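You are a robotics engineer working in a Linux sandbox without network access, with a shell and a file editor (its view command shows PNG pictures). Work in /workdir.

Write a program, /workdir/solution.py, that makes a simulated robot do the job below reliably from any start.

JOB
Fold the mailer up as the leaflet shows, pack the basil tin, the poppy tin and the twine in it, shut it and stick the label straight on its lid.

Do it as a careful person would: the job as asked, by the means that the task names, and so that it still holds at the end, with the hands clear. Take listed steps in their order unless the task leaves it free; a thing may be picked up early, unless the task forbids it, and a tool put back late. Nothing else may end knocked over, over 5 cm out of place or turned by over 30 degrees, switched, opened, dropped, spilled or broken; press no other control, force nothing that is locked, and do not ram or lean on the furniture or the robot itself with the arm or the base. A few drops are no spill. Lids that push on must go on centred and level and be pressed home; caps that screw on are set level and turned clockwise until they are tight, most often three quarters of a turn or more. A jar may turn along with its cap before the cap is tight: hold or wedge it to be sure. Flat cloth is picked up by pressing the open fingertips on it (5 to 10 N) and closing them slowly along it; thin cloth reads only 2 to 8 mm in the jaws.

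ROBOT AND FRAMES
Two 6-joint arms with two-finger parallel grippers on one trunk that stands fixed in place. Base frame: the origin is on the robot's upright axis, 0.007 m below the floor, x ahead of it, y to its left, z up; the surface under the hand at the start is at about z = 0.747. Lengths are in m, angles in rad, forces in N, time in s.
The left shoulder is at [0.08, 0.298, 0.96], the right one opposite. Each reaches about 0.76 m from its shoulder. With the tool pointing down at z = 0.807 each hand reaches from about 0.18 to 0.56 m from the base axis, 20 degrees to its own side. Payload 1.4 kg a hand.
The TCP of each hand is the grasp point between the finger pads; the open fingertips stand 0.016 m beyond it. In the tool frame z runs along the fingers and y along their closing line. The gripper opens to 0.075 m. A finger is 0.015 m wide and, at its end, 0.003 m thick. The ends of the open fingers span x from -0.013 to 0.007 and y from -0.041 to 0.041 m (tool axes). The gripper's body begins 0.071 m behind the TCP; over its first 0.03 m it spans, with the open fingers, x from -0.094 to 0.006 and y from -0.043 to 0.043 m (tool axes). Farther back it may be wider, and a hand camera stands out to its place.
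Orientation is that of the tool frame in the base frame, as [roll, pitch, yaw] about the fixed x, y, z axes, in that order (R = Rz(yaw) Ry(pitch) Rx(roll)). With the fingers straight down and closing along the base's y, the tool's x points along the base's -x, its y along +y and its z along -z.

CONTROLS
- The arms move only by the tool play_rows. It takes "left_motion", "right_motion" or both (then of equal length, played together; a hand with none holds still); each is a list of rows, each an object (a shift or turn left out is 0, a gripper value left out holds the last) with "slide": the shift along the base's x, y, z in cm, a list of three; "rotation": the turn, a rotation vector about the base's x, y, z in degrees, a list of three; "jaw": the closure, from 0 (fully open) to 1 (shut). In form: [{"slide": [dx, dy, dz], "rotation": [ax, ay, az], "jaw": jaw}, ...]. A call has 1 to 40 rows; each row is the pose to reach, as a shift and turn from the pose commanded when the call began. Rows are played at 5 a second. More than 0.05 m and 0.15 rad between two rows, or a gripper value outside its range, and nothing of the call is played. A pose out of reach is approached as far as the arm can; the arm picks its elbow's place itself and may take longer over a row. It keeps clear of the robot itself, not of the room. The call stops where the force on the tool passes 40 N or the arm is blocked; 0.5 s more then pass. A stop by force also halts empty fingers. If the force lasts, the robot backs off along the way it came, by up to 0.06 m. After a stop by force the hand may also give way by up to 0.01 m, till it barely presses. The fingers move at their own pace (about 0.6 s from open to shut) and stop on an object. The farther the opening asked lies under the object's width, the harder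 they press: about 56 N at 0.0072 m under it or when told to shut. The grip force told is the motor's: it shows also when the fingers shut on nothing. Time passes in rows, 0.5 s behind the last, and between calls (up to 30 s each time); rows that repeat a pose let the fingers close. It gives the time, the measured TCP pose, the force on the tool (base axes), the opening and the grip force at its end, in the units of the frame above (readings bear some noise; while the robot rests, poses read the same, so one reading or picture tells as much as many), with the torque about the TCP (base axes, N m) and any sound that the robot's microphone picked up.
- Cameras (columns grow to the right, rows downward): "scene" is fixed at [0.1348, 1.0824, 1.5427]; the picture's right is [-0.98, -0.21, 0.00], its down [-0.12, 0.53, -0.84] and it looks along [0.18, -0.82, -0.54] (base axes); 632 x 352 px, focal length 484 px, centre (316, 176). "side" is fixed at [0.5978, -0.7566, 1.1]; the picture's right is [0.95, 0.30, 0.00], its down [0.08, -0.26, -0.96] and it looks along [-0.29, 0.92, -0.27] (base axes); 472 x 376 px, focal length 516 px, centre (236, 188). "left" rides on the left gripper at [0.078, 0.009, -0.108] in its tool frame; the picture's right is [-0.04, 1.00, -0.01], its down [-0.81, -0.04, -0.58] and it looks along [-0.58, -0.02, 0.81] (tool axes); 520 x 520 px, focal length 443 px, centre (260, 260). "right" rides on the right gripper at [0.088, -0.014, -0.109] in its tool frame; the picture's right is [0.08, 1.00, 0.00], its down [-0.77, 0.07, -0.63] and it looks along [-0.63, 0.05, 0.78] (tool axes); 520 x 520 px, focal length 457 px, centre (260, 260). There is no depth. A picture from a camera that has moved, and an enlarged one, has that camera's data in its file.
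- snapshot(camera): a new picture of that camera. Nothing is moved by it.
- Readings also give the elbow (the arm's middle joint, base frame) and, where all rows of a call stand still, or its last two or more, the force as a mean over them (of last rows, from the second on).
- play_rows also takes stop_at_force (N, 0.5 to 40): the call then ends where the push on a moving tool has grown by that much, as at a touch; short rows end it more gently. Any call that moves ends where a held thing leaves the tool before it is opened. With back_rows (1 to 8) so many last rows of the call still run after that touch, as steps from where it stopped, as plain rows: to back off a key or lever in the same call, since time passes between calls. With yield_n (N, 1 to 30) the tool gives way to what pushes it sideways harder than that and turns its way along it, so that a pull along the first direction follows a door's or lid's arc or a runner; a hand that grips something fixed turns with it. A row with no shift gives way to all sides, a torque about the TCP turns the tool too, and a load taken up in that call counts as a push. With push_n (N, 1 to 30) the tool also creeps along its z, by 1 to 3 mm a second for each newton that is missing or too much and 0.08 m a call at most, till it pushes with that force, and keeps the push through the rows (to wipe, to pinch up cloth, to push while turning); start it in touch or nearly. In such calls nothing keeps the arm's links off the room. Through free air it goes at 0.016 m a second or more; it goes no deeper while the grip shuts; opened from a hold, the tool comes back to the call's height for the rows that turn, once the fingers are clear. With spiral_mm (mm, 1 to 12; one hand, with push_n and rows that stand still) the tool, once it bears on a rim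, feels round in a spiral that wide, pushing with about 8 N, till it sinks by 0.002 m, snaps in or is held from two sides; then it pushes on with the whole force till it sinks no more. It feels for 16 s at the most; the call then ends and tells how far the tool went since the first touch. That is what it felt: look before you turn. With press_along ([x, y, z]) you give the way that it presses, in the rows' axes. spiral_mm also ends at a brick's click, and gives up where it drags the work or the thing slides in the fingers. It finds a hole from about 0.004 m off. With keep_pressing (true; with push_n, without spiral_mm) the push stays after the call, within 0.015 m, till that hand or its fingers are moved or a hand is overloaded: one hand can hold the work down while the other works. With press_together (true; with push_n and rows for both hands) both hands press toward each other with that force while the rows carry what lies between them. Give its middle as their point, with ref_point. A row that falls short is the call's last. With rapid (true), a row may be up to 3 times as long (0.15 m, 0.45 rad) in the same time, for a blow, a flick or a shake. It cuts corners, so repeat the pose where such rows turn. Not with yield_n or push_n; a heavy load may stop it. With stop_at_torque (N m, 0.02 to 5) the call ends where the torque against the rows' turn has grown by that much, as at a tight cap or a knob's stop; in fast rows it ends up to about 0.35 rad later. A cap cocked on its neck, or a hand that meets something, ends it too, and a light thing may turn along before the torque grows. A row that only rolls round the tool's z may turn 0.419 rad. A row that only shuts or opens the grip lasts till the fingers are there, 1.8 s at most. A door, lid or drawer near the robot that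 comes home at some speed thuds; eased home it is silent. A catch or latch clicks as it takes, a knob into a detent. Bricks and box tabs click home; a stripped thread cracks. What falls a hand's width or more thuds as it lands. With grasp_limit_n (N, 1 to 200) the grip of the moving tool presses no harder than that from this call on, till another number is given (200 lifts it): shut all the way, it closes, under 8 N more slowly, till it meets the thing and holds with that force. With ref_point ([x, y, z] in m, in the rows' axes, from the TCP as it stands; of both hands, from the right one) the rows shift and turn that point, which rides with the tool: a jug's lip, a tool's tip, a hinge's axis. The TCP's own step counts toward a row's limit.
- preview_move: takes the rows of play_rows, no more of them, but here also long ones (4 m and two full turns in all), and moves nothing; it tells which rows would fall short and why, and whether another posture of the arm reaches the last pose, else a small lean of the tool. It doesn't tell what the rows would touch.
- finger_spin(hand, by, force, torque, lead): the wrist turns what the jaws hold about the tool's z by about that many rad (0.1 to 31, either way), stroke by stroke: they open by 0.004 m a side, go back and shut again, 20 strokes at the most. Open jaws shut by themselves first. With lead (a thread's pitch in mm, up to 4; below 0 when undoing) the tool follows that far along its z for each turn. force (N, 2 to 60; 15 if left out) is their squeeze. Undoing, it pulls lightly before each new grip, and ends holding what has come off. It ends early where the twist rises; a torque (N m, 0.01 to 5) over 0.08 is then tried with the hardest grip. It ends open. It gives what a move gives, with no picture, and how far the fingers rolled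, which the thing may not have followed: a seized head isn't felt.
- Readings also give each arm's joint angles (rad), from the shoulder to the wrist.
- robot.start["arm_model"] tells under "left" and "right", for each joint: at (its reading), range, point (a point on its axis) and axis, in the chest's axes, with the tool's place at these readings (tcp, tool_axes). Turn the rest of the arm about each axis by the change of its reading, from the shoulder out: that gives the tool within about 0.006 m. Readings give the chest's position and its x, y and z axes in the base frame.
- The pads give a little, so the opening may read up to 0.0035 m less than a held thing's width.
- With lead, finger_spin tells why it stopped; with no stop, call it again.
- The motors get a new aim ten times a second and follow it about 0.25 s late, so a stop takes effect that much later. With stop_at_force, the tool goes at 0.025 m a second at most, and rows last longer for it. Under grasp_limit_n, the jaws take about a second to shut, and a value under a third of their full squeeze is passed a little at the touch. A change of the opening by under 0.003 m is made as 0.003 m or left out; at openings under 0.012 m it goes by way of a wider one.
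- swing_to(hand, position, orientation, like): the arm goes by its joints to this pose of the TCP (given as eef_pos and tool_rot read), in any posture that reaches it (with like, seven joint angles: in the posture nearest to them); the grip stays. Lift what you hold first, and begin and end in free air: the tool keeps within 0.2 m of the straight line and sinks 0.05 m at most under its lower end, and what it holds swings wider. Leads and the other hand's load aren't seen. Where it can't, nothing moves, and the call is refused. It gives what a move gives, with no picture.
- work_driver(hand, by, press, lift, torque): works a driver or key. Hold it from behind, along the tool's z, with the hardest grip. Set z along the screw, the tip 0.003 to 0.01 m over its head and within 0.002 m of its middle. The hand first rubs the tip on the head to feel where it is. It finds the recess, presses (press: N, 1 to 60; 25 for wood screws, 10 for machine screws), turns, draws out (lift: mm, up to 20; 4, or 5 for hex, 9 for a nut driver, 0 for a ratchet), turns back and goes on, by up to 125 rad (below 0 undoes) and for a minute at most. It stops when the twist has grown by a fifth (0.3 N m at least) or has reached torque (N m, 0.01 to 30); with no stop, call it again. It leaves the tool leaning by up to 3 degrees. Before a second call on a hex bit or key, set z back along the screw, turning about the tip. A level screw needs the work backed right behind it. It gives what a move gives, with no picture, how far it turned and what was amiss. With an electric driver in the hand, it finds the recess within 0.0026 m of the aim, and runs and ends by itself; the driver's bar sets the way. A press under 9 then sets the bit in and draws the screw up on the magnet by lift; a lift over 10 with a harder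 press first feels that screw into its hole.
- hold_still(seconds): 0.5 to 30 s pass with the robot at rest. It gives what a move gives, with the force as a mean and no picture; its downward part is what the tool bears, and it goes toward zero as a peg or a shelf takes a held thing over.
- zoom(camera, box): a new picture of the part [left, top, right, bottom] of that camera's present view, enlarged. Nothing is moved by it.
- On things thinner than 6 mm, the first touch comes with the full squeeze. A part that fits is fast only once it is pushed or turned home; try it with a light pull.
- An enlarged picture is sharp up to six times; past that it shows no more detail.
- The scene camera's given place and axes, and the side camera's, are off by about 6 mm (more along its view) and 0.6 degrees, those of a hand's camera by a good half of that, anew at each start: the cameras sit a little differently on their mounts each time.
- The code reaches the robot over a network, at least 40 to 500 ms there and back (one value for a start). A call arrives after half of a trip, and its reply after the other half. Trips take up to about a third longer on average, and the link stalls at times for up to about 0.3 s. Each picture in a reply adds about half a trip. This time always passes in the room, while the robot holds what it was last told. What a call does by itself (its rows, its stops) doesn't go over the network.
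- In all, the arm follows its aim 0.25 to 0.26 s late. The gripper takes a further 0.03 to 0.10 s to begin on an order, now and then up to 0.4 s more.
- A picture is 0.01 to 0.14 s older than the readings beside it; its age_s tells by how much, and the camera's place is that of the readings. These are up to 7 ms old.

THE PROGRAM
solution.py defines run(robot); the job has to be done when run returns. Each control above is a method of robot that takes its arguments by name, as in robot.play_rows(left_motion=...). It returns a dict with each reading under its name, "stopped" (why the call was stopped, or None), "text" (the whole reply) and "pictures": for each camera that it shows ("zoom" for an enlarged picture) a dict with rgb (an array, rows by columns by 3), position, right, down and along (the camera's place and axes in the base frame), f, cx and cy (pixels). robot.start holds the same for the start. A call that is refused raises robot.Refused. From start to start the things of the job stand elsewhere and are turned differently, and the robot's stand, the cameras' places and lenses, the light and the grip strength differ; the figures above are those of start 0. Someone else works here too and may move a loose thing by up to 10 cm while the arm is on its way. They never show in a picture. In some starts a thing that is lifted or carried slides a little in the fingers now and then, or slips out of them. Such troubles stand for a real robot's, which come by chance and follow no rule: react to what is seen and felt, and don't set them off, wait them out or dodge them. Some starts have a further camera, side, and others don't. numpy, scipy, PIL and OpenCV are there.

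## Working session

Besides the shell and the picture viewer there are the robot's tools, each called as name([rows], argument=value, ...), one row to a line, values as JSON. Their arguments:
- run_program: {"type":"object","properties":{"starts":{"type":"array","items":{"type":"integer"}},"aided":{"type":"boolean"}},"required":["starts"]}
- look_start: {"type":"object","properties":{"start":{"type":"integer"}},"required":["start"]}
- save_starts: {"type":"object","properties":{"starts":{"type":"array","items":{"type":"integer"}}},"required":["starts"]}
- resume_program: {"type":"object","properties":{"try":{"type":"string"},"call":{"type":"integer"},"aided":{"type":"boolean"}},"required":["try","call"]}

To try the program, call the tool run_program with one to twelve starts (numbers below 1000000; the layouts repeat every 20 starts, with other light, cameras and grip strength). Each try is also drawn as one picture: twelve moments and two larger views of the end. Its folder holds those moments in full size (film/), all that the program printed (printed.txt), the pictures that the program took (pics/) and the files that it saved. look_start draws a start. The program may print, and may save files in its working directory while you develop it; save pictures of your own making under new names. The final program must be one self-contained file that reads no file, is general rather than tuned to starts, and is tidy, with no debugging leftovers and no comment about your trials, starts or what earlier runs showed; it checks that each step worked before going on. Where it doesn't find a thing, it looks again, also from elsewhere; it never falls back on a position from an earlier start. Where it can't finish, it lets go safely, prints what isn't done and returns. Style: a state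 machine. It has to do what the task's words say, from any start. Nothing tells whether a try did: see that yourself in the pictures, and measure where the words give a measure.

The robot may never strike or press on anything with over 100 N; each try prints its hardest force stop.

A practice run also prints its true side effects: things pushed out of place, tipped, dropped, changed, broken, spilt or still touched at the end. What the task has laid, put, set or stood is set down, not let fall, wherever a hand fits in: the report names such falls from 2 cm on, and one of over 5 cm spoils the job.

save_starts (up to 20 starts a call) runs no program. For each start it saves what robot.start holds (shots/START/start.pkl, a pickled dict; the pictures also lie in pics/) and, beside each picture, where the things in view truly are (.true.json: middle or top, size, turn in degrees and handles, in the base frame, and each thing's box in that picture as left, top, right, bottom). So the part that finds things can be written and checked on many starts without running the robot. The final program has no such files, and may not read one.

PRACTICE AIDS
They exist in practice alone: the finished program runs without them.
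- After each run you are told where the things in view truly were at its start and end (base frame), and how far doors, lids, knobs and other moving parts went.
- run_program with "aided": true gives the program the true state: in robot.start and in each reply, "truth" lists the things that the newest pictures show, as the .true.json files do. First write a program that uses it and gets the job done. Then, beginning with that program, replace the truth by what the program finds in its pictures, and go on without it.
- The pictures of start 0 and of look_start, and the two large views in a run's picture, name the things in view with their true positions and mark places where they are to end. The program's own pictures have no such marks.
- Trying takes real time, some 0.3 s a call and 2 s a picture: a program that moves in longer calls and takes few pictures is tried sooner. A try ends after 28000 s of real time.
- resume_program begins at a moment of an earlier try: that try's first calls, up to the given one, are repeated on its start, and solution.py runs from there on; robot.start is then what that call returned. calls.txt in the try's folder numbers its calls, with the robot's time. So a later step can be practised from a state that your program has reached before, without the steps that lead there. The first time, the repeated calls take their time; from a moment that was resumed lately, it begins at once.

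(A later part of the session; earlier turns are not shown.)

```bash
cd /workdir; cat src/cc_shape.py src/cd_things.py
```

```text
# ------------------------------------------------ the folded mailer in view

OUTLINES = [np.c_[panel[3], np.zeros(len(panel[3]))] for panel in PANELS.values()]
RIM_POINTS, RIM_NORMALS, RIM_PANELS, RIM_CUT = panel_rims(5.0)
BLANK_CORNER = vec(-112, -222)
PANEL_MAP = sum((number + 1) * within(panel[3], np.indices((380, 445)).transpose(1, 2, 0) + BLANK_CORNER + 0.43)
                for number, panel in enumerate(PANELS.values())) - 1


def panel_frames(mailer, folds):
    return mailer @ np.array(list(panel_poses(folds).values()))


def carry(frames, points, weight=1):
    """Each point, or with no weight each direction, by its own frame."""
    return np.einsum("nij,nj->ni", frames[:, :3, :3], points) + weight * frames[:, :3, 3]


def fill(mask, pixels):
    cv2.fillPoly(mask, [np.round(8 * np.clip(pixels, -4000, 4000)).astype(np.int32)], 1, shift=3)


def disc(radius):
    return cv2.getStructuringElement(cv2.MORPH_ELLIPSE, (2 * radius + 1,) * 2)


def arm_mask(picture, arms):
    """Where the arms may show in a picture."""
    mask = np.zeros(picture.rgb.shape[:2], np.uint8)
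    for arm in arms:
        middles, radii = arm.balls(arm.q, arm.gap, laden=False)
        pixels, depths = picture.project(middles), apply(inv(picture.pose), middles)[:, 2]
        across = apply(inv(arm.tip), middles)[:, 1]
        for finger in (radii == 0) & (depths > 20) & (across > 0), (radii == 0) & (depths > 20) & (across < 0):
            if finger.sum() > 2:
                fill(mask, cv2.convexHull(pixels[finger].astype(np.float32))[:, 0])
        for k in np.flatnonzero((radii > 0) & (depths > radii + 15) & picture.holds(pixels, -300)):
            cv2.circle(mask, pixels[k].astype(int).tolist(), int(1.15 * picture.f * radii[k] / depths[k]), 1, -1)
    return cv2.dilate(mask, disc(6))


class CardView:
    """What a picture shows of the card: its green faces, and its brown cut edges as thin lines across them."""

    def __init__(self, picture, arms):
        self.picture, self.eye, self.free = picture, picture.pose[:3, 3], 1 - arm_mask(picture, arms).astype(np.float32)
        rgb = picture.smooth(0.9)
        green = (greenness(rgb) - picture.card_green + 0.19).astype(np.float32)
        green = np.maximum(green, 0.4 - rgb[..., 0] / 25)
        self.green = np.clip(green, -0.25, 0.4)
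        self.faces = np.clip(green / 0.1, -self.free, 1)
        lines = cv2.morphologyEx(self.green, cv2.MORPH_BLACKHAT, disc(5))
        self.lines = (np.clip(cv2.GaussianBlur(lines, (0, 0), 1.2) / 0.2, 0, 1) - 0.3) * self.free

    def near_faces(self, frames):
        """For each panel, the way from its middle plane to the face that the camera sees."""
        return CARD / 2 * np.sign(np.sum((self.eye - frames[:, :3, 3]) * frames[:, :3, 2], 1, keepdims=True)) * Z

    def silhouette(self, frames):
        mask = np.zeros(self.green.shape, np.uint8)
        for frame, outline, face in zip(frames, OUTLINES, self.near_faces(frames)):
            fill(mask, self.picture.project(apply(frame, outline + face)))
        return mask

    def in_sight(self, frames, points):
        local = (np.vstack([self.eye, points]) - frames[:, None, :3, 3]) @ frames[:, :3, :3]
        eye, local = local[:, :1], local[:, 1:]
        panel, index = np.nonzero(local[..., 2] * np.sign(eye[..., 2]) < -1)
        a, b = eye[panel, 0], local[panel, index]
        cells = (a + (b - a) * a[:, 2:] / (a - b)[:, 2:])[:, :2] - BLANK_CORNER
        behind = PANEL_MAP[tuple(np.clip(cells, 0, vec(*PANEL_MAP.shape) - 1).astype(int).T)] == panel
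        return np.bincount(index[behind], minlength=len(points)) == 0

    def rims(self, frames, points):
        """The rims' pixels, their outward normals and lengths there, how wide their cut faces show, and which are in view."""
        own, normals = frames[RIM_PANELS], RIM_NORMALS
        places = carry(own, points)
        pixels = self.picture.project(places)
        along, out, thick = (self.picture.project(places + carry(own, way, 0)) - pixels
                             for way in (np.cross(Z, normals), normals, CARD * Z + 0 * normals))
        across = unit(along[:, ::-1] * (-1, 1) + 1e-9)
        across *= np.where(np.sum(across * out, 1, keepdims=True) < 0, -1, 1)
        facing = RIM_CUT & (np.sum((self.eye - places) * carry(own, normals, 0), 1) > 0)
        seen = self.picture.holds(pixels, 4) & self.in_sight(frames, places)
        return pixels, across, 5 * np.linalg.norm(along, axis=1), facing * np.abs(np.sum(thick * across, 1)), seen

    def score(self, frames):
        """How many pixels bear a shape out, less those that speak against it."""
        pixels, _, lengths, widths, seen = self.rims(frames, RIM_POINTS)
        lines = np.sum(sample(self.lines, pixels[None])[0] * lengths * np.minimum(widths, 3) * seen)
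        return self.faces.sum(where=self.silhouette(frames).view(bool)) + 2 * lines

    def matches(self, frames, reach):
        """Rim points at which the green should end, with the pixels where it does; and how many were looked for."""
        points = RIM_POINTS + self.near_faces(frames)[RIM_PANELS]
        pixels, across, lengths, widths, seen = self.rims(frames, points)
        outermost = sample(self.silhouette(frames), (pixels + 4 * across)[None])[0] == 0
        wanted = seen & (outermost | (widths > 2)) & (sample(self.free, pixels[None])[0] == 1) & (lengths > 2)
        steps = np.arange(-reach, reach + 1.0)
        probes = pixels[:, None] + steps[:, None] * across[:, None]
        drop = -np.gradient(sample(self.green, probes), axis=1) * sample(self.free, probes)
        best = np.argmax(np.sqrt(drop.clip(0)) * (1 - 0.6 * (steps / reach) ** 2), axis=1)
        found = pixels + across * (peak_offsets(drop, best) - reach)[:, None]
        keep = wanted & (drop[np.arange(len(best)), best] > 0.035)
        return RIM_PANELS[keep], points[keep], found[keep], across[keep] * np.where(RIM_CUT[keep], 1, 0.5)[:, None], wanted.sum()


def refine_shape(views, mailer, folds, leeway, reaches):
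    """Fits the mailer's place and folds to the edges near where they are expected; each camera may be a little off."""
    def shape(v):
        return mailer @ pose((*v[:2], 0), rot(Z, v[2])), dict(zip(folds, np.add(list(folds.values()), v[3:20])))

    def misfit(v):
        frames = panel_frames(*shape(v))
        return np.concatenate([
            np.sum((view.picture.project(carry(frames[panels], points) + shift) - found) * across, 1)
            for view, (panels, points, found, across, _), shift in zip(views, matches, v[20:].reshape(-1, 3))]) / (1.5 + reach / 3)

    spread = np.r_[30, 30, 10, [leeway[name] for name in folds], [1.2] * 3 * len(views)]
    x = 0 * spread
    for reach in reaches:
        frames = panel_frames(*shape(x))
        matches = [view.matches(pose(shift) @ frames, reach) for view, shift in zip(views, x[20:].reshape(-1, 3))]
        x, _ = gauss_newton(misfit, x, spread, 2, 0.6)
    shifts = [pose(shift) for shift in x[20:].reshape(-1, 3)]
    return *shape(x), shifts, np.sum(np.abs(misfit(x)) < 0.8) / max(60, sum(match[-1] for match in matches))


def fit_shape(views, mailer, guesses, ranges, fixed):
    """The place and folds that agree best with the views, and the share of the edges that were found.

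    Each guess gives all folds; those that have a range of angles are searched for over it."""
    def score(mailer, folds, shifts=(np.eye(4),) * len(views)):
        frames = panel_frames(mailer, folds)
        return sum(view.score(shift @ frames) for view, shift in zip(views, shifts))

    def placed(mailer, folds):
        for step in 16, 8, 4:
            moves = [pose(s * step * way) for s, way in product((1, -1), (X, Y))] + [pose(R=rot(Z, s * step / 2.5)) for s in (1, -1)]
            for _ in range(15):
                before, mailer = mailer, max([mailer] + [mailer @ move for move in moves], key=lambda T: score(T, folds))
                if mailer is before:
                    break
        return mailer, folds

    def fitted(mailer, folds):
        leeway = {name: 0.05 if name in fixed else 8 if name in ranges else 2.5 for name in PANELS}
        leeway["floor"] = 8 if folds["floor"] > 5 else 0.05
        mailer, folds, shifts, share = refine_shape(views, mailer, folds, leeway, (12, 6))
        for name, angles in list(ranges.items()) * (1 + (len(ranges) > 1)):
            options = [{**folds, name: degrees} for degrees in (folds[name], *angles)]
            folds = max(options, key=lambda new: score(mailer, new, shifts) - min(200, 5 * abs(new[name] - folds[name])))
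        return refine_shape(views, mailer, folds, leeway, (10, 7, 5))

    fits = []
    for shape in sorted((placed(mailer, guess) for guess in guesses), key=lambda shape: -score(*shape))[:3]:
        fits.append(fitted(*shape))
        if fits[-1][3] > 0.93:
            break
    mailer, folds, _, share = max(fits, key=lambda fit: score(*fit[:3]))
    return mailer, folds, share


# ------------------------------------------- the goods and the label in view

LABEL_OUTLINE = [(-42.5, -30), (42.5, -30), (42.5, 30), (-42.5, 30)]
FEEDER_OUTLINE = [(-14, -56), (96, -56), (96, 56), (-14, 56)]


class TopView:
    """A picture redrawn as a level over the table looks from straight above."""

    def __init__(self, picture, arms, height, cell):
        corners = picture.on_level(list(product(*zip((0, 0), picture.size))), height)[:, :2]
        low, high = corners.min(0).clip((120, -680), (720, 620)), corners.max(0).clip((220, -580), (820, 720))
        self.points = np.dstack(np.meshgrid(*map(np.arange, low, high, (cell, cell)), height, indexing="ij"))
        pixels = picture.project(self.points)
        self.free = picture.holds(pixels) & (sample(arm_mask(picture, arms), pixels) == 0)
        self.shades = np.log(sample(picture.smooth(0.7), pixels) + 8)


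def offsets(reach, cell=1.0):
    """The places of a square kernel's cells about its middle."""
    return np.dstack(np.meshgrid(*[np.arange(-reach, reach + 0.1, cell)] * 2, 0.0, indexing="ij"))


def weigh(image, kernel):
    return cv2.filter2D(image.astype(np.float32), -1, kernel.astype(np.float32), borderType=cv2.BORDER_CONSTANT)


def peaks(scores, least):
    """The cells that score best in their neighbourhoods, the best first."""
    cells = np.argwhere((scores > least) & (scores == cv2.dilate(scores, np.ones((25, 25), np.uint8))))
    return sorted(map(tuple, cells), key=lambda cell: -scores[cell])[:30]


def circles(image, cell, radii):
    """An image's values along circles about a cell."""
    angles = np.radians(np.arange(0, 360, 7.5))
    return sample(image.astype(np.float32), cell[::-1] + np.multiply.outer(radii, np.c_[np.cos(angles), np.sin(angles)]))


def find_tins(view):
    """Middles of the tins' tops: pale discs with green leaves, in a purple rim for basil and an orange one for poppy."""
    slope = np.dstack(np.gradient(cv2.GaussianBlur(view.shades[..., 1], (0, 0), 0.8)))
    slope *= view.free[..., None] / (np.linalg.norm(slope, axis=2, keepdims=True) + 0.02)
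    around, radii, scores, found = offsets(27), np.arange(17, 24.1, 0.7), [], {}
    for radius in radii:
        ring = np.exp(-(np.linalg.norm(around, axis=2) - radius) ** 2)
        scores.append(sum(weigh(slope[..., k], -ring * around[..., k] / radius / ring.sum()) for k in (0, 1)))
    for cell in peaks(np.max(scores, 0), 0.42):
        radius = radii[np.argmax([score[cell] for score in scores])]
        inside, seen = circles(view.shades, cell, np.arange(3, 16)), circles(view.free, cell, [radius])[0] > 0.5
        pale, *edges = np.median(circles(view.shades, cell, radius + vec(-2.5, 0.6, 1.3))[:, seen], axis=1)
        leaves, edge = np.mean((inside - pale) @ (-1, 1, 0) > 0.22), max(edges, key=lambda shade: shade[0] - shade[1])
        if 0.06 < leaves < 0.45 and (edge - pale) @ (1, -1, 0) > 0.05:
            name = "basil tin" if (edge - pale) @ (-1, 0, 1) > -0.15 else "poppy tin"
            found.setdefault(name, (view.points[cell].copy(), radius + 2.7))
        DBG.append(('tin', np.max(scores, 0)[cell], radius, leaves, (edge - pale) @ (1, -1, 0), (edge - pale) @ (-1, 0, 1), view.points[cell].copy()))
    return found


def find_twine(view):
    """Middle of the twine's top: a plain brownish disc with a small dark hole."""
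    distances = np.linalg.norm(offsets(13), axis=2)
    window, shade = (distances < 13) / np.sum(distances < 13), view.shades[..., 0] - 4.5
    hole = np.clip((distances - 3.6) / 1.2, -1, 1)
    hole -= np.sum(window * hole)
    spread = np.sqrt(np.abs(weigh(shade ** 2, window) - weigh(shade, window) ** 2) + 0.04 ** 2)
    scores = weigh(shade, window * hole / np.sqrt(np.sum(window * hole ** 2))) / spread
    for cell in peaks(scores * (weigh(view.free, window) > 0.9), 0.6):
        red, green, blue = np.median(circles(view.shades, cell, [8, 11, 14]), axis=(0, 1))
        DBG.append(('tw', scores[cell], red - green, red - blue, view.points[cell].copy()))
        if scores[cell] > 0.76 and red > green and red > blue + 0.2:
            return {"twine": (view.points[cell].copy(), 20.0)}
    return {}


def find_label(view):
    """Rough pose of the white label on its dark feeder, or None."""
    best, shade = (0.7, None), view.shades[..., 0] * view.free
    for yaw in range(-44, 45, 4):
        local = offsets(114, 3) @ rot(Z, yaw)
        label = within(LABEL_OUTLINE, local)
        dark = within(FEEDER_OUTLINE, local) & ~label
        parts = [part / part.sum() for part in (label, dark & (local[..., 1] > 30), dark & (local[..., 1] < -30), dark & (local[..., 0] > 43))]
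        shares = np.array([weigh(view.free, part) for part in parts])
        light, *darks = np.array([weigh(shade, part) for part in parts]) / shares.clip(0.1)
        green = weigh(view.shades[..., 1] * view.free - shade, parts[3])
        scores = (light - np.mean(darks, 0) - np.ptp(darks, 0) / 2) * (shares[0] > 0.7) * (shares.min(0) > 0.3) * (green < 0.18)
        cell = np.unravel_index(scores.argmax(), scores.shape)
        if scores[cell] > best[0]:
            best = scores[cell], pose(view.points[cell], rot(Z, yaw))
    DBG.append(('lab', best[0]))
    return best[1]


def fit_label(picture, arms, guess, spread):
    """The label's pose that fits its edges, near a guess and within about this spread of it; or None."""
    points, outward = rim(LABEL_OUTLINE, 3)
    shade, free, x = np.log(picture.smooth(0.9)[..., 2] + 30), 1 - arm_mask(picture, arms), np.zeros(6)
    scale = picture.f / np.linalg.norm((guess - picture.pose)[:3, 3])
    for reach in np.ceil(scale * vec(12, 8, 4, 2) + 2):
        pixels, along = (picture.project(apply(guess @ nudge(x), points + way)) for way in (0, np.cross(Z, outward)))
        across, steps = unit((along - pixels)[:, ::-1] * (-1, 1)), np.arange(-reach, reach + 1)
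        probes = pixels[:, None] + steps[:, None] * across[:, None]
        profile = sample(shade, probes)
        drop = -np.gradient(profile, axis=1) * sample(free, probes)
        lasting = -np.gradient(np.maximum.accumulate(profile[:, ::-1], axis=1)[:, ::-1], axis=1)
        best = np.argmax(np.minimum(drop, 0.2 * drop + lasting), axis=1)
        found = pixels + across * (peak_offsets(drop, best) - reach)[:, None]
        keep = (drop[np.arange(len(best)), best] > 0.025) & picture.holds(found, 4)

        def misfit(v):
            return np.sum((picture.project(apply(guess @ nudge(v), points)) - found) * across, 1)[keep] / (reach / 4)

        x, _ = gauss_newton(misfit, x, spread, 4, 0.7)
    DBG.append(('fit', np.sum(np.abs(misfit(x)) < 1) / len(points), x))
    return guess @ nudge(x) if np.sum(np.abs(misfit(x)) < 1) > 0.5 * len(points) else None
```

```bash
cd /workdir; cat src/d_arm.py src/e_site.py
```

```text
# -------------------------------------------------------------------- arms

OPEN = 75.0
TIP = pose(16 * Z)


class Trouble(Exception):
    """A step did not work."""


class OutOfReach(Trouble):
    """A hand can't get to where it is wanted."""


def pointing(fingers, camera):
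    """Hand orientation from the way the fingers point and the side on which the camera stands out."""
    z = unit(np.asarray(fingers, float))
    y = unit(np.cross(z, camera))
    return np.array([np.cross(y, z), y, z]).T


@lru_cache(None)
def hand_shape(gap):
    """Balls (x, y, z, radius) that outline a hand, in the frame of its fingertips."""
    balls = []
    for back in (0, 8, 15, 22, 32, 42, 50, 57, 69):
        reach = np.interp(back, (0, 22, 42, 57), (7, 29, 55, 94))
        thick = np.interp(back, (0, 27, 69), (1.6, 6.5, 23.7))
        balls += [(x, s * (gap / 2 + y), -back, 0) for x in np.linspace(6.5, -reach, 2 + back // 12)
                  for y in (0, thick) for s in (1, -1)]
    balls += [(x, y, -92, 12) for x in np.linspace(-82, -6, 5) for y in np.linspace(-31, 31, 4)]
    balls += [(-44, 0, z, 33) for z in (-125, -150)] + [(-44, 0, -182, 42)]
    return np.array(balls + [(x, 0, -124, 8) for x in (10, 30, 50)] + [(85, 0, -124, 25)])


class Arm:
    """One arm: what it was told, what it reads, and where its fingertips truly are."""

    # Errors of the readings: base pose, joint zeros, sag per torque, joint scale, camera mount, lens.
    BASE, ZERO, SAG, SCALE, MOUNT, LENS = (slice(6 * k, 6 * k + 6) for k in range(6))
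    SPREAD = np.r_[15, 15, 15, 0.015, 0.015, 0.02, 0.01, 0.02, 0.02, 0.05, 0.03, 0.06,
                   1e-6, 0.001, 0.001, 0.01, 0.008, 1e-6, [0.005] * 6, 3, 3, 3, [0.005] * 3, 0.008, 0.004, 0.004]
    PLAY = vec(3.5, 2.0, 1.2, 1.1, 2.2, 1.3) / 1000
    STIFFNESS = vec(80, 80, 80, 10, 10, 10)
    MIDDLE = vec(0, 0.8, 1.5, 0.6, 0, 0)

    def __init__(self, side, start):
        self.side, self.sign = side, 1 if side == "left" else -1
        self.chain = Chain(start["arm_model"][side], np.array(start["chest position"]))
        self.errors = np.zeros(len(self.SPREAD))
        self.friction, self.bias = vec(6.5, 27, 16, 18, 17, 15) / 1000, vec(0, -4.5, -1.5, 0, 0, 0) / 1000
        self.aim = self.read_pose(start)
        self.way, self.gap_aim = np.zeros(6), 1000 * start[side + "_finger_gap"]
        self.push, self.turned, self.carrying, self.taken_at = np.zeros(3), None, [], None
        self.update(start)
        picture = Picture(start["pictures"][side])
        self.mount, self.lens = inv(self.read @ TIP) @ picture.told, (picture.f, picture.centre)
        self.goal, self.sights, self.fingers = self.tip, [], []

    def read_pose(self, reply):
        turn = Rotation.from_euler("xyz", reply[self.side + "_tool_rot"]).as_matrix()
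        return pose(1000 * np.array(reply[self.side + "_eef_pos"]), turn)

    def update(self, reply):
        self.read = self.read_pose(reply)
        self.q = self.chain.joints(reply[self.side + "_joint angles"])
        finer = self.chain.inverse(self.read)
        if np.abs(finer - self.q).max() < 0.01:
            self.q = finer
        self.lag = self.chain.inverse(self.aim) - self.q
        self.slack = np.clip((self.lag - self.bias) / self.friction, -1, 1)
        self.gap = 1000 * reply[self.side + "_finger_gap"]
        self.force = np.array(reply[self.side + "_ft_force"])

    def joint_errors(self, q, slack, errors):
        return (errors[self.ZERO] + errors[self.SAG] * self.chain.load(q) + errors[self.SCALE] * (q - self.MIDDLE)
                - self.PLAY * slack)

    def tip_at(self, q, slack, errors):
        true = self.chain.forward(q + self.joint_errors(q, slack, errors))
        return self.base_error(errors) @ true @ TIP

    def base_error(self, errors):
        return pose(self.chain.base) @ nudge(errors[self.BASE]) @ pose(-self.chain.base)

    @property
    def tip(self):
        return self.tip_at(self.q, self.slack, self.errors)

    def joints_for(self, tip):
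        """The readings at which the fingertips truly stand at this pose."""
        true = self.chain.inverse(inv(self.base_error(self.errors)) @ tip @ inv(TIP))
        return true - self.joint_errors(true - self.errors[self.ZERO], 0, self.errors)

    def margin(self, tip):
        return self.chain.margin(self.joints_for(tip))

    def joints_near(self, tip):
        """The same, but clear of the joints' stops: where need be the hand turns a little about its fingertips."""
        def misfit(q):
            T = self.tip_at(q, 0, self.errors)
            return np.r_[(T - tip)[:3, 3], 15 * rot_log(T[:3, :3] @ tip[:3, :3].T)]

        q, bounds = self.joints_for(tip), (self.chain.low + 0.08, self.chain.high - 0.08)
        if self.chain.margin(q) < 0.08:
            q = least_squares(misfit, np.clip(q, *bounds), lambda q: np.vstack([self.levers(q), 15 * self.chain.jacobian(q)[3:]]),
                              bounds, "dogbox", xtol=1e-4, max_nfev=60).x
            if np.any(apart(self.tip_at(q, 0, self.errors), tip) > vec(3, 0.5)):
                raise OutOfReach(f"the {self.side} arm can't reach {tip[:3, 3].round()}")
        return q

    def balls(self, q, gap, laden=True):
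        """Middles and radii of balls that outline the hand, what it carries and the forearm."""
        (*_, elbow, wrist, centre, _), (*_, pitch, swing, _) = self.chain.frames(q)[1:]
        hand = np.vstack([hand_shape(round(self.gap if self.carrying else gap)), *self.carrying * laden])
        links = np.vstack([np.linspace(wrist, elbow, 7), centre - 45 * swing, centre - 74 * swing, wrist + 10 * pitch, wrist - 10 * pitch])
        return (np.vstack([apply(self.tip_at(q, 0, self.errors), hand[:, :3]), apply(self.base_error(self.errors), links)]),
                np.r_[hand[:, 3], 42, [36] * 6, 38, 38, 40, 40])

    def drag(self, q):
        """How far each moving joint trails its aim."""
        return self.friction + vec(0, 0.002 * (abs(self.chain.load(q)[1]) - 9), 0, 0, 0, 0)

    def levers(self, q):
        J = self.chain.jacobian(q)
        return J[:3] + np.cross(J[3:].T, TIP[2, 3] * J[3:, 5]).T

    def bend(self, q):
        """Matrix of how far (rad) the joints yield to a newton on the fingertips."""
        return (self.levers(q) / self.STIFFNESS).T / 1000

    def lead(self, q, way, push):
        """The aim that brings the joints to q against their friction and play, with the fingertips pushing."""
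        return q + way * (self.drag(q) + self.PLAY) + self.bias + self.bend(q) @ push

    def give(self):
        """Matrix of how far (mm) the fingertips yield to a newton."""
        return self.levers(self.q) @ self.bend(self.q)

    def short(self):
        """What is left (mm) of the way to the goal."""
        return (self.goal - self.tip)[:3, 3]

    def place_camera(self, picture):
        """Corrects a picture's pose and lens by what is known of this arm's errors."""
        picture.pose = self.tip @ inv(self.read @ TIP) @ picture.told @ nudge(self.errors[self.MOUNT])
        zoom, *shift = self.errors[self.LENS]
        picture.f, picture.centre = picture.f * (1 + zoom), picture.centre + picture.f * np.array(shift)

    def pixel_misfit(self, matches, camera, errors):
        points, pixels, normals = matches
        local, (zoom, *shift), (f, centre) = apply(inv(camera), points), errors[self.LENS], self.lens
        return np.sum((centre + f * ((1 + zoom) * local[:, :2] / local[:, 2:] + shift) - pixels) * normals, 1)

    def add_sight(self, matches, camera):
        """Keeps matches between known points and pixels, allowing for a little unmodelled error at each pose."""
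        matches = [column[::len(column) // 100 + 1] for column in matches]
        r = self.pixel_misfit(matches, camera, self.errors)
        J = np.array([self.pixel_misfit(matches, camera @ nudge(v), self.errors) - r
                      for v in np.diag(np.repeat([0.5, 0.0015], 3))]).T
        noise = np.diag(0.7 ** 2 + 2 * r ** 2) + J @ J.T
        self.sights.append((self.q, self.slack, matches, np.linalg.inv(np.linalg.cholesky(noise))))

    def calibrate(self):
        def misfit(errors):
            mount = self.mount @ nudge(errors[self.MOUNT])
            return np.concatenate(
                [self.pixel_misfit(matches, mount, errors) for matches in self.fingers]
                + [white @ self.pixel_misfit(matches, self.tip_at(q, slack, errors) @ mount, errors)
                   for q, slack, matches, white in self.sights])

        self.errors, _ = gauss_newton(misfit, self.errors, self.SPREAD, 2, 50)
        self.errors, _ = gauss_newton(misfit, self.errors, self.SPREAD, 1, 3)
        self.goal = self.tip


class Body:
    """Both arms and the cameras."""

    def __init__(self, robot):
        self.robot = robot
        self.left, self.right = self.arms = Arm("left", robot.start), Arm("right", robot.start)
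        self.card_green = {"left": 0.3, "right": 0.3, "scene": 0.3}
        self.scene_error = np.eye(4)
        self.scene_view = Picture(robot.snapshot(camera="scene")["pictures"]["scene"])
        self.heard, self.resting = "", False

    def note(self, reply):
        for arm in self.arms:
            arm.update(reply)
        self.heard += " ".join(re.findall("heard:.*", reply["text"]))
        self.resting = False

    def play(self, aims, **options):
        """Plays lists of (joint aim, gap), one for each arm that moves, as rows."""
        steps = [{arm: (arm.chain.forward(np.clip(q, arm.chain.low + 0.01, arm.chain.high - 0.01)), gap)
                  for arm, (q, gap) in zip(aims, step)} for step in zip(*aims.values())]
        hitches = 0
        while steps:
            rows = [{arm: (arm.aim, arm.gap_aim) for arm in aims}]
            for ends in steps:
                last = rows[-1]
                parts = 1 + int(max(max(np.divide(apart(last[arm][0], ends[arm][0]), (49, 0.147))) for arm in aims))
                rows += [{arm: (blend(last[arm][0], end, (k + 1) / parts), gap) for arm, (end, gap) in ends.items()}
                         for k in range(parts)]
            chunk, steps = rows[1:41], rows[41:]
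            motions = {arm.side + "_motion": [
                {"slide": ((T[:3, 3] - arm.aim[:3, 3]) / 10).tolist(),
                 "rotation": np.degrees(rot_log(T[:3, :3] @ arm.aim[:3, :3].T)).tolist(),
                 "jaw": float(np.clip(1 - gap / OPEN, 0, 1))} for T, gap in (row[arm] for row in chunk)] for arm in aims}
            reply = self.robot.play_rows(**motions, **options)
            ended = reply["stopped"] or re.search(rf"would meet|out of reach[^(]*\b{len(chunk)}\b", reply["text"])
            for arm in aims:
                arm.aim, arm.gap_aim = (arm.read_pose(reply), chunk[-1][arm][1]) if ended else chunk[-1][arm]
            self.note(reply)
            if ended:
                self.regain()
            passing = re.search(r"row (\d+)[^:\n]*: the (arm would meet|held thing left)", reply["text"])
            dropped = "left the tool" in reply["text"] and any(arm.carrying for arm in aims)
            stopped = dropped or reply["stopped"] and not passing
            if passing and not dropped and len(rows) > 2 and hitches < 6:
                hitches += 1
                steps = rows[int(passing[1]) + max(1, hitches - 1):] or rows[-1:]
            elif stopped or ended and any(apart(arm.read, chunk[-1][arm][0])[0] > 35 and not arm.push.any() for arm in aims):
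                for arm in aims:
                    arm.goal, arm.push, arm.turned = arm.tip, np.zeros(3), None
                    arm.carrying = [] if dropped else arm.carrying
                raise Trouble(f"a move was stopped: {reply['stopped']}") if stopped else OutOfReach("a move fell short")

    def regain(self):
        """After a call that ended early the commanded poses are unknown; a swing to a given pose settles each."""
        for arm in self.arms:
            try:
                self.note(self.robot.swing_to(hand=arm.side, position=(arm.aim[:3, 3] / 1000).tolist(),
                                              orientation=Rotation.from_matrix(arm.aim[:3, :3]).as_euler("xyz").tolist()))
            except self.robot.Refused:
                arm.aim = arm.read

    def move(self, paths, speed=60.0, **options):
        """Moves one or both arms in step. A waypoint gives any of: fingertip pose, gap, force to push with."""
        aims = {arm: [] for arm in paths}
        last = {arm: [arm.gap_aim, arm.push, arm.goal] for arm in paths}
        turned = {arm: arm.q - arm.PLAY * arm.slack if arm.turned is None else arm.turned for arm in paths}
        ways = {arm: arm.way for arm in paths}
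        for step in zip(*paths.values()):
            ends, count = {arm: list(last[arm]) for arm in paths}, 1
            for arm, waypoint in zip(paths, step):
                for part in waypoint if isinstance(waypoint, tuple) else [waypoint]:
                    ends[arm][np.ndim(part)] = part
                (gap0, push0, T0), (gap, push, T) = last[arm], ends[arm]
                change = (*apart(T0, T), abs(gap - gap0), np.linalg.norm(push - push0))
                count = max(count, 1 + int(max(change / vec(speed / 5, min(0.13, speed / 500), 20, speed / 20))))
            for arm in paths:
                (gap0, push0, T0), (gap, push, T) = last[arm], ends[arm]
                for t in np.arange(1, count + 1) / count:
                    q = arm.joints_near(blend(T0, T, t))
                    moved = np.abs(q - turned[arm]) > 0.002
                    ways[arm] = np.where(moved, np.sign(q - turned[arm]), ways[arm])
                    turned[arm] = np.where(moved, q, turned[arm])
                    if T is T0:
                        strain = arm.bend(q) @ (push - push0)
                        ways[arm] = np.where(np.abs(strain) > arm.friction, np.sign(strain), ways[arm])
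                    aims[arm].append((arm.lead(q, ways[arm], push0 + t * (push - push0)), gap0 + t * (gap - gap0)))
            last = ends
        for arm in paths:
            (_, arm.push, arm.goal), arm.way, arm.turned = last[arm], ways[arm], turned[arm]
        self.play(aims, **options)

    def settle(self, *arms, tolerance=1.2, tries=3):
        """Takes out what friction left of the last move; for hands in free air."""
        for _ in range(tries):
            aims = {}
            for arm in arms:
                if apart(arm.tip, arm.goal)[0] > tolerance:
                    q = arm.joints_near(arm.goal)
                    short = q - (arm.q - arm.PLAY * arm.slack)
                    back = short * arm.way < -0.003
                    arm.way = np.where(back, -arm.way, arm.way)
                    aims[arm] = [(np.where(back, arm.lead(q, arm.way, arm.push), arm.q + arm.lag + short), arm.gap_aim)] * 2
            if not aims:
                return
            self.play(aims)

    def look(self, arm):
        """A picture from a hand's camera, once the arms have come to rest."""
        if not self.resting:
            self.note(self.robot.hold_still(seconds=0.7))
            self.resting = True
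        data = self.robot.snapshot(camera=arm.side)["pictures"][arm.side]
        picture = Picture(data, self.card_green[arm.side])
        arm.place_camera(picture)
        return picture

    def overview(self, points=None):
        """A picture from the scene camera, enlarged about the given points."""
        self.scene_view.pose = self.scene_view.told @ self.scene_error
        if points is None:
            data = self.robot.snapshot(camera="scene")["pictures"]["scene"]
        else:
            pixels = self.scene_view.project(points).reshape(-1, 2)
            low = np.clip(pixels.min(0) - 4, 0, self.scene_view.size - 30)
            high = np.clip(pixels.max(0) + 4, low + 30, self.scene_view.size)
            data = self.robot.zoom(camera="scene", box=[int(v) for v in (*low, *high)])["pictures"]["zoom"]
        picture = Picture(data, self.card_green["scene"])
        picture.pose = picture.told @ self.scene_error
        return picture


# ------------------------------------------------------------ hand placing

class Site:
    """Hand poses about a frame, written for the left hand and mirrored for the right one."""

    def __init__(self, frame, arm):
        self.frame, self.mirror = frame, vec(1, arm.sign, 1)

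    def __call__(self, point, attitude, gap=0.0, finger=None):
        """Waypoint with the fingertips' middle at the point, or the tip of the finger that lies toward `finger`."""
        R = pointing(*(self.mirror * way for way in attitude))
        aside = 0 if finger is None else np.sign(R[:, 1] @ (self.mirror * finger)) * gap / 2
        return self.frame @ pose(self.mirror * point - aside * R[:, 1], R), gap

    def force(self, *newtons):
        return (self.frame[:3, :3] @ (self.mirror * newtons),)


def lean(ahead, inward, camera):
    """Attitude of fingers that point down, leaning by so many degrees ahead and toward the other arm."""
    return vec(np.tan(np.radians(ahead)), -np.tan(np.radians(inward)), -1), camera


def bulge(attitude, way, length):
    """How far the shut fingers stand out from their tips' middle in a direction, over so much of their length."""
    outline = [(x, y * (1.6 + 0.18 * back), -back) for back in (0, length) for x in (6.5, -7 - back) for y in (1, -1)]
    return (np.array(outline) @ pointing(*attitude).T @ way).max()


def bearing(degrees):
    """Camera side that is turned outward from the robot's side by so much."""
    return rot(Z, -degrees) @ -X


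def box_distance(points, low, high):
    beyond = np.maximum(np.subtract(low, points), np.subtract(points, high))
    return np.linalg.norm(np.maximum(beyond, 0), axis=-1) + np.minimum(beyond.max(-1), 0)


def feeder_distance(label, points):
    """Distance from the feeder, and from the end of the label that stands out over it."""
    local = apply(inv(label), points)
    return np.minimum(box_distance(local, (-20, -61, -99), (101, 61, 2)), box_distance(local, (-43, -31, -2), (0, 31, 2)))


def zone_distance(zones, point):
    """Distance along the table from the nearest of the zones, each given by points that span it."""
    return -max(cv2.pointPolygonTest(cv2.convexHull(zone[:, :2].astype(np.float32)), point[:2].tolist(), True)
                for zone in zones)


def swung(panel, degrees, point):
    """Where a point of the flat blank gets to when its panel alone is folded."""
    return apply(hinge(*PANELS[panel][1:3], degrees), point)


class Good:
    """A tin or the twine: an upright drum."""

    def __init__(self, top, radius):
        self.top, self.radius = top, radius

    def distance(self, points):
        return np.maximum(np.hypot(*(points - self.top).T[:2]) - self.radius, points[:, 2] - self.top[2])


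class Workplace(Body):
    """What is known of the things on the table, and moves that keep clear of them."""

    def __init__(self, robot):
        super().__init__(robot)
        self.mailer, self.feeder, self.goods = None, None, {}
        self.folds, self.measured, self.utmost = (dict.fromkeys(PANELS, 0.0) for _ in range(3))
        self.fixed = set()

    @property
    def table(self):
        return self.mailer[2, 3] - CARD / 2

    def other(self, arm):
        return self.left if arm is self.right else self.right

    def site(self, arm, offset=0 * Z):
        return Site(pose(offset) @ self.mailer @ pose(1.0 * Z), arm)

    def rest(self, arm):
        return pose((250, arm.sign * 430, 985), pointing((0.1, 0.1 * arm.sign, -1), (-1, -0.6 * arm.sign, 0))), OPEN

    def gauge(self, arm, *ignored):
        """A function that tells how much room (mm) the arm has at given joint angles and gap."""
        card, idle = cKDTree(card_points(self.mailer, self.folds)), self.other(arm)
        middles, sizes = idle.balls(idle.q, idle.gap)
        obstacles = {"card": lambda points: card.query(points, distance_upper_bound=90)[0] - CARD,
                     "stand": lambda points: box_distance(points, (-200, -440, 0), (170, 440, 850)),
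                     "arm": lambda points: (cdist(points, middles) - sizes).min(1) - 15,
                     **{name: good.distance for name, good in self.goods.items()}}
        if self.feeder is not None:
            obstacles["feeder"] = lambda points: feeder_distance(self.feeder, points)

        def room(q, gap):
            points, radii = arm.balls(q, gap)
            distances = [distance(points) for name, distance in obstacles.items() if name not in ignored]
            return (np.array(distances + [points[:, 2] - self.table + 20 * (radii == 0)]) - radii).min()

        return room

    def ease(self, arm, waypoints, room):
        """The least room at these waypoints, with the joints' stops counted in; below zero they can't be used."""
        joints = [(arm.joints_for(tip), gap) for tip, gap in waypoints]
        return min(min(200 * (arm.chain.margin(q) - 0.05), room(q, gap)) for q, gap in joints)

    def travel(self, arm, waypoint, speed=200):
        """Takes a hand through free air, by the shortest of a few routes that keeps clear of everything."""
        (goal, gap), room = waypoint, self.gauge(arm)
        if np.allclose(goal, arm.goal) and gap == arm.gap_aim:
            return

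        def detours(tip):
            ways = -70 * tip[:3, 2], 70 * Z, 150 * Z - 40 * X, vec(-20, 110 * arm.sign, 70)
            return [[]] + [[arm.joints_for(T)] for T in (pose(way) @ tip for way in ways) if arm.margin(T) > 0]

        ends = [arm.joints_near(arm.goal), arm.joints_near(goal)]
        middles = [[], [arm.joints_for(self.rest(arm)[0])]]
        routes = [np.array(ends[:1] + sum(stops, []) + ends[1:])
                  for stops in product(detours(arm.goal), middles, detours(goal))]
        first, last, best = room(ends[0], arm.gap), room(ends[1], gap), (-np.inf, None)
        for stops in sorted(routes, key=lambda route: np.abs(np.diff(route, axis=0)).sum()):
            joints = np.vstack([np.linspace(a, b, 2 + int(np.abs((b - a) * (2, 2, 1.5, 1, 1, 1)).max() / 0.11))[1:]
                                for a, b in zip(stops, stops[1:])])
            gaps, steps = np.linspace(arm.gap_aim, gap, len(joints) + 1)[1:], np.arange(len(joints))
            wanted = np.minimum(first + 2 * steps, last + 2 * steps[::-1]).clip(max=20) - 2
            spare = min(room(q, g) - least for q, g, least in zip(joints, gaps, wanted))
            if spare > best[0] + 1:
                best = spare, [(arm.tip_at(q, 0, arm.errors), g) for q, g in zip(joints[:-1], gaps)]
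            if spare >= 0:
                break
        self.trace(f'{arm.side} travel spare {best[0]:.0f} ends {first:.0f} {last:.0f}', best[0] < 0 or last < 2)
        if best[0] < -14:
            raise OutOfReach(f"the {arm.side} hand has no free way to {goal[:3, 3].round()}")
        self.move({arm: best[1] + [waypoint]}, speed)

    def look_from(self, arm, waypoint):
        """Takes a picture from this waypoint, or from as near to it as the hand gets."""
        with suppress(OutOfReach):
            self.travel(arm, waypoint)
        return self.look(arm)

    def view(self, arm, point, distance, turned=0):
        """Takes a picture of a point from above, with the camera's bearing as near to the given one as there is room."""
        room, options = self.gauge(arm), []
        toward = unit((arm.chain.base - point) * (1, 1, 0))
        for slant, side in product((10, 22, 35, 48), (0, 45, -45, 90, -90)):
            up = Z * np.cos(np.radians(slant)) + toward * np.sin(np.radians(slant))
            R = pointing(-up, rot(Z, -arm.sign * side) @ toward) @ rot(Y, 24)
            waypoint = pose(point + distance * up - R @ (85, 0, -124), R), arm.gap_aim if arm.carrying else OPEN
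            options.append((min(15, self.ease(arm, [waypoint], room)) - slant / 10 - abs(side - turned) / 45, waypoint))
        return self.look_from(arm, max(options, key=lambda option: option[0])[1])
```

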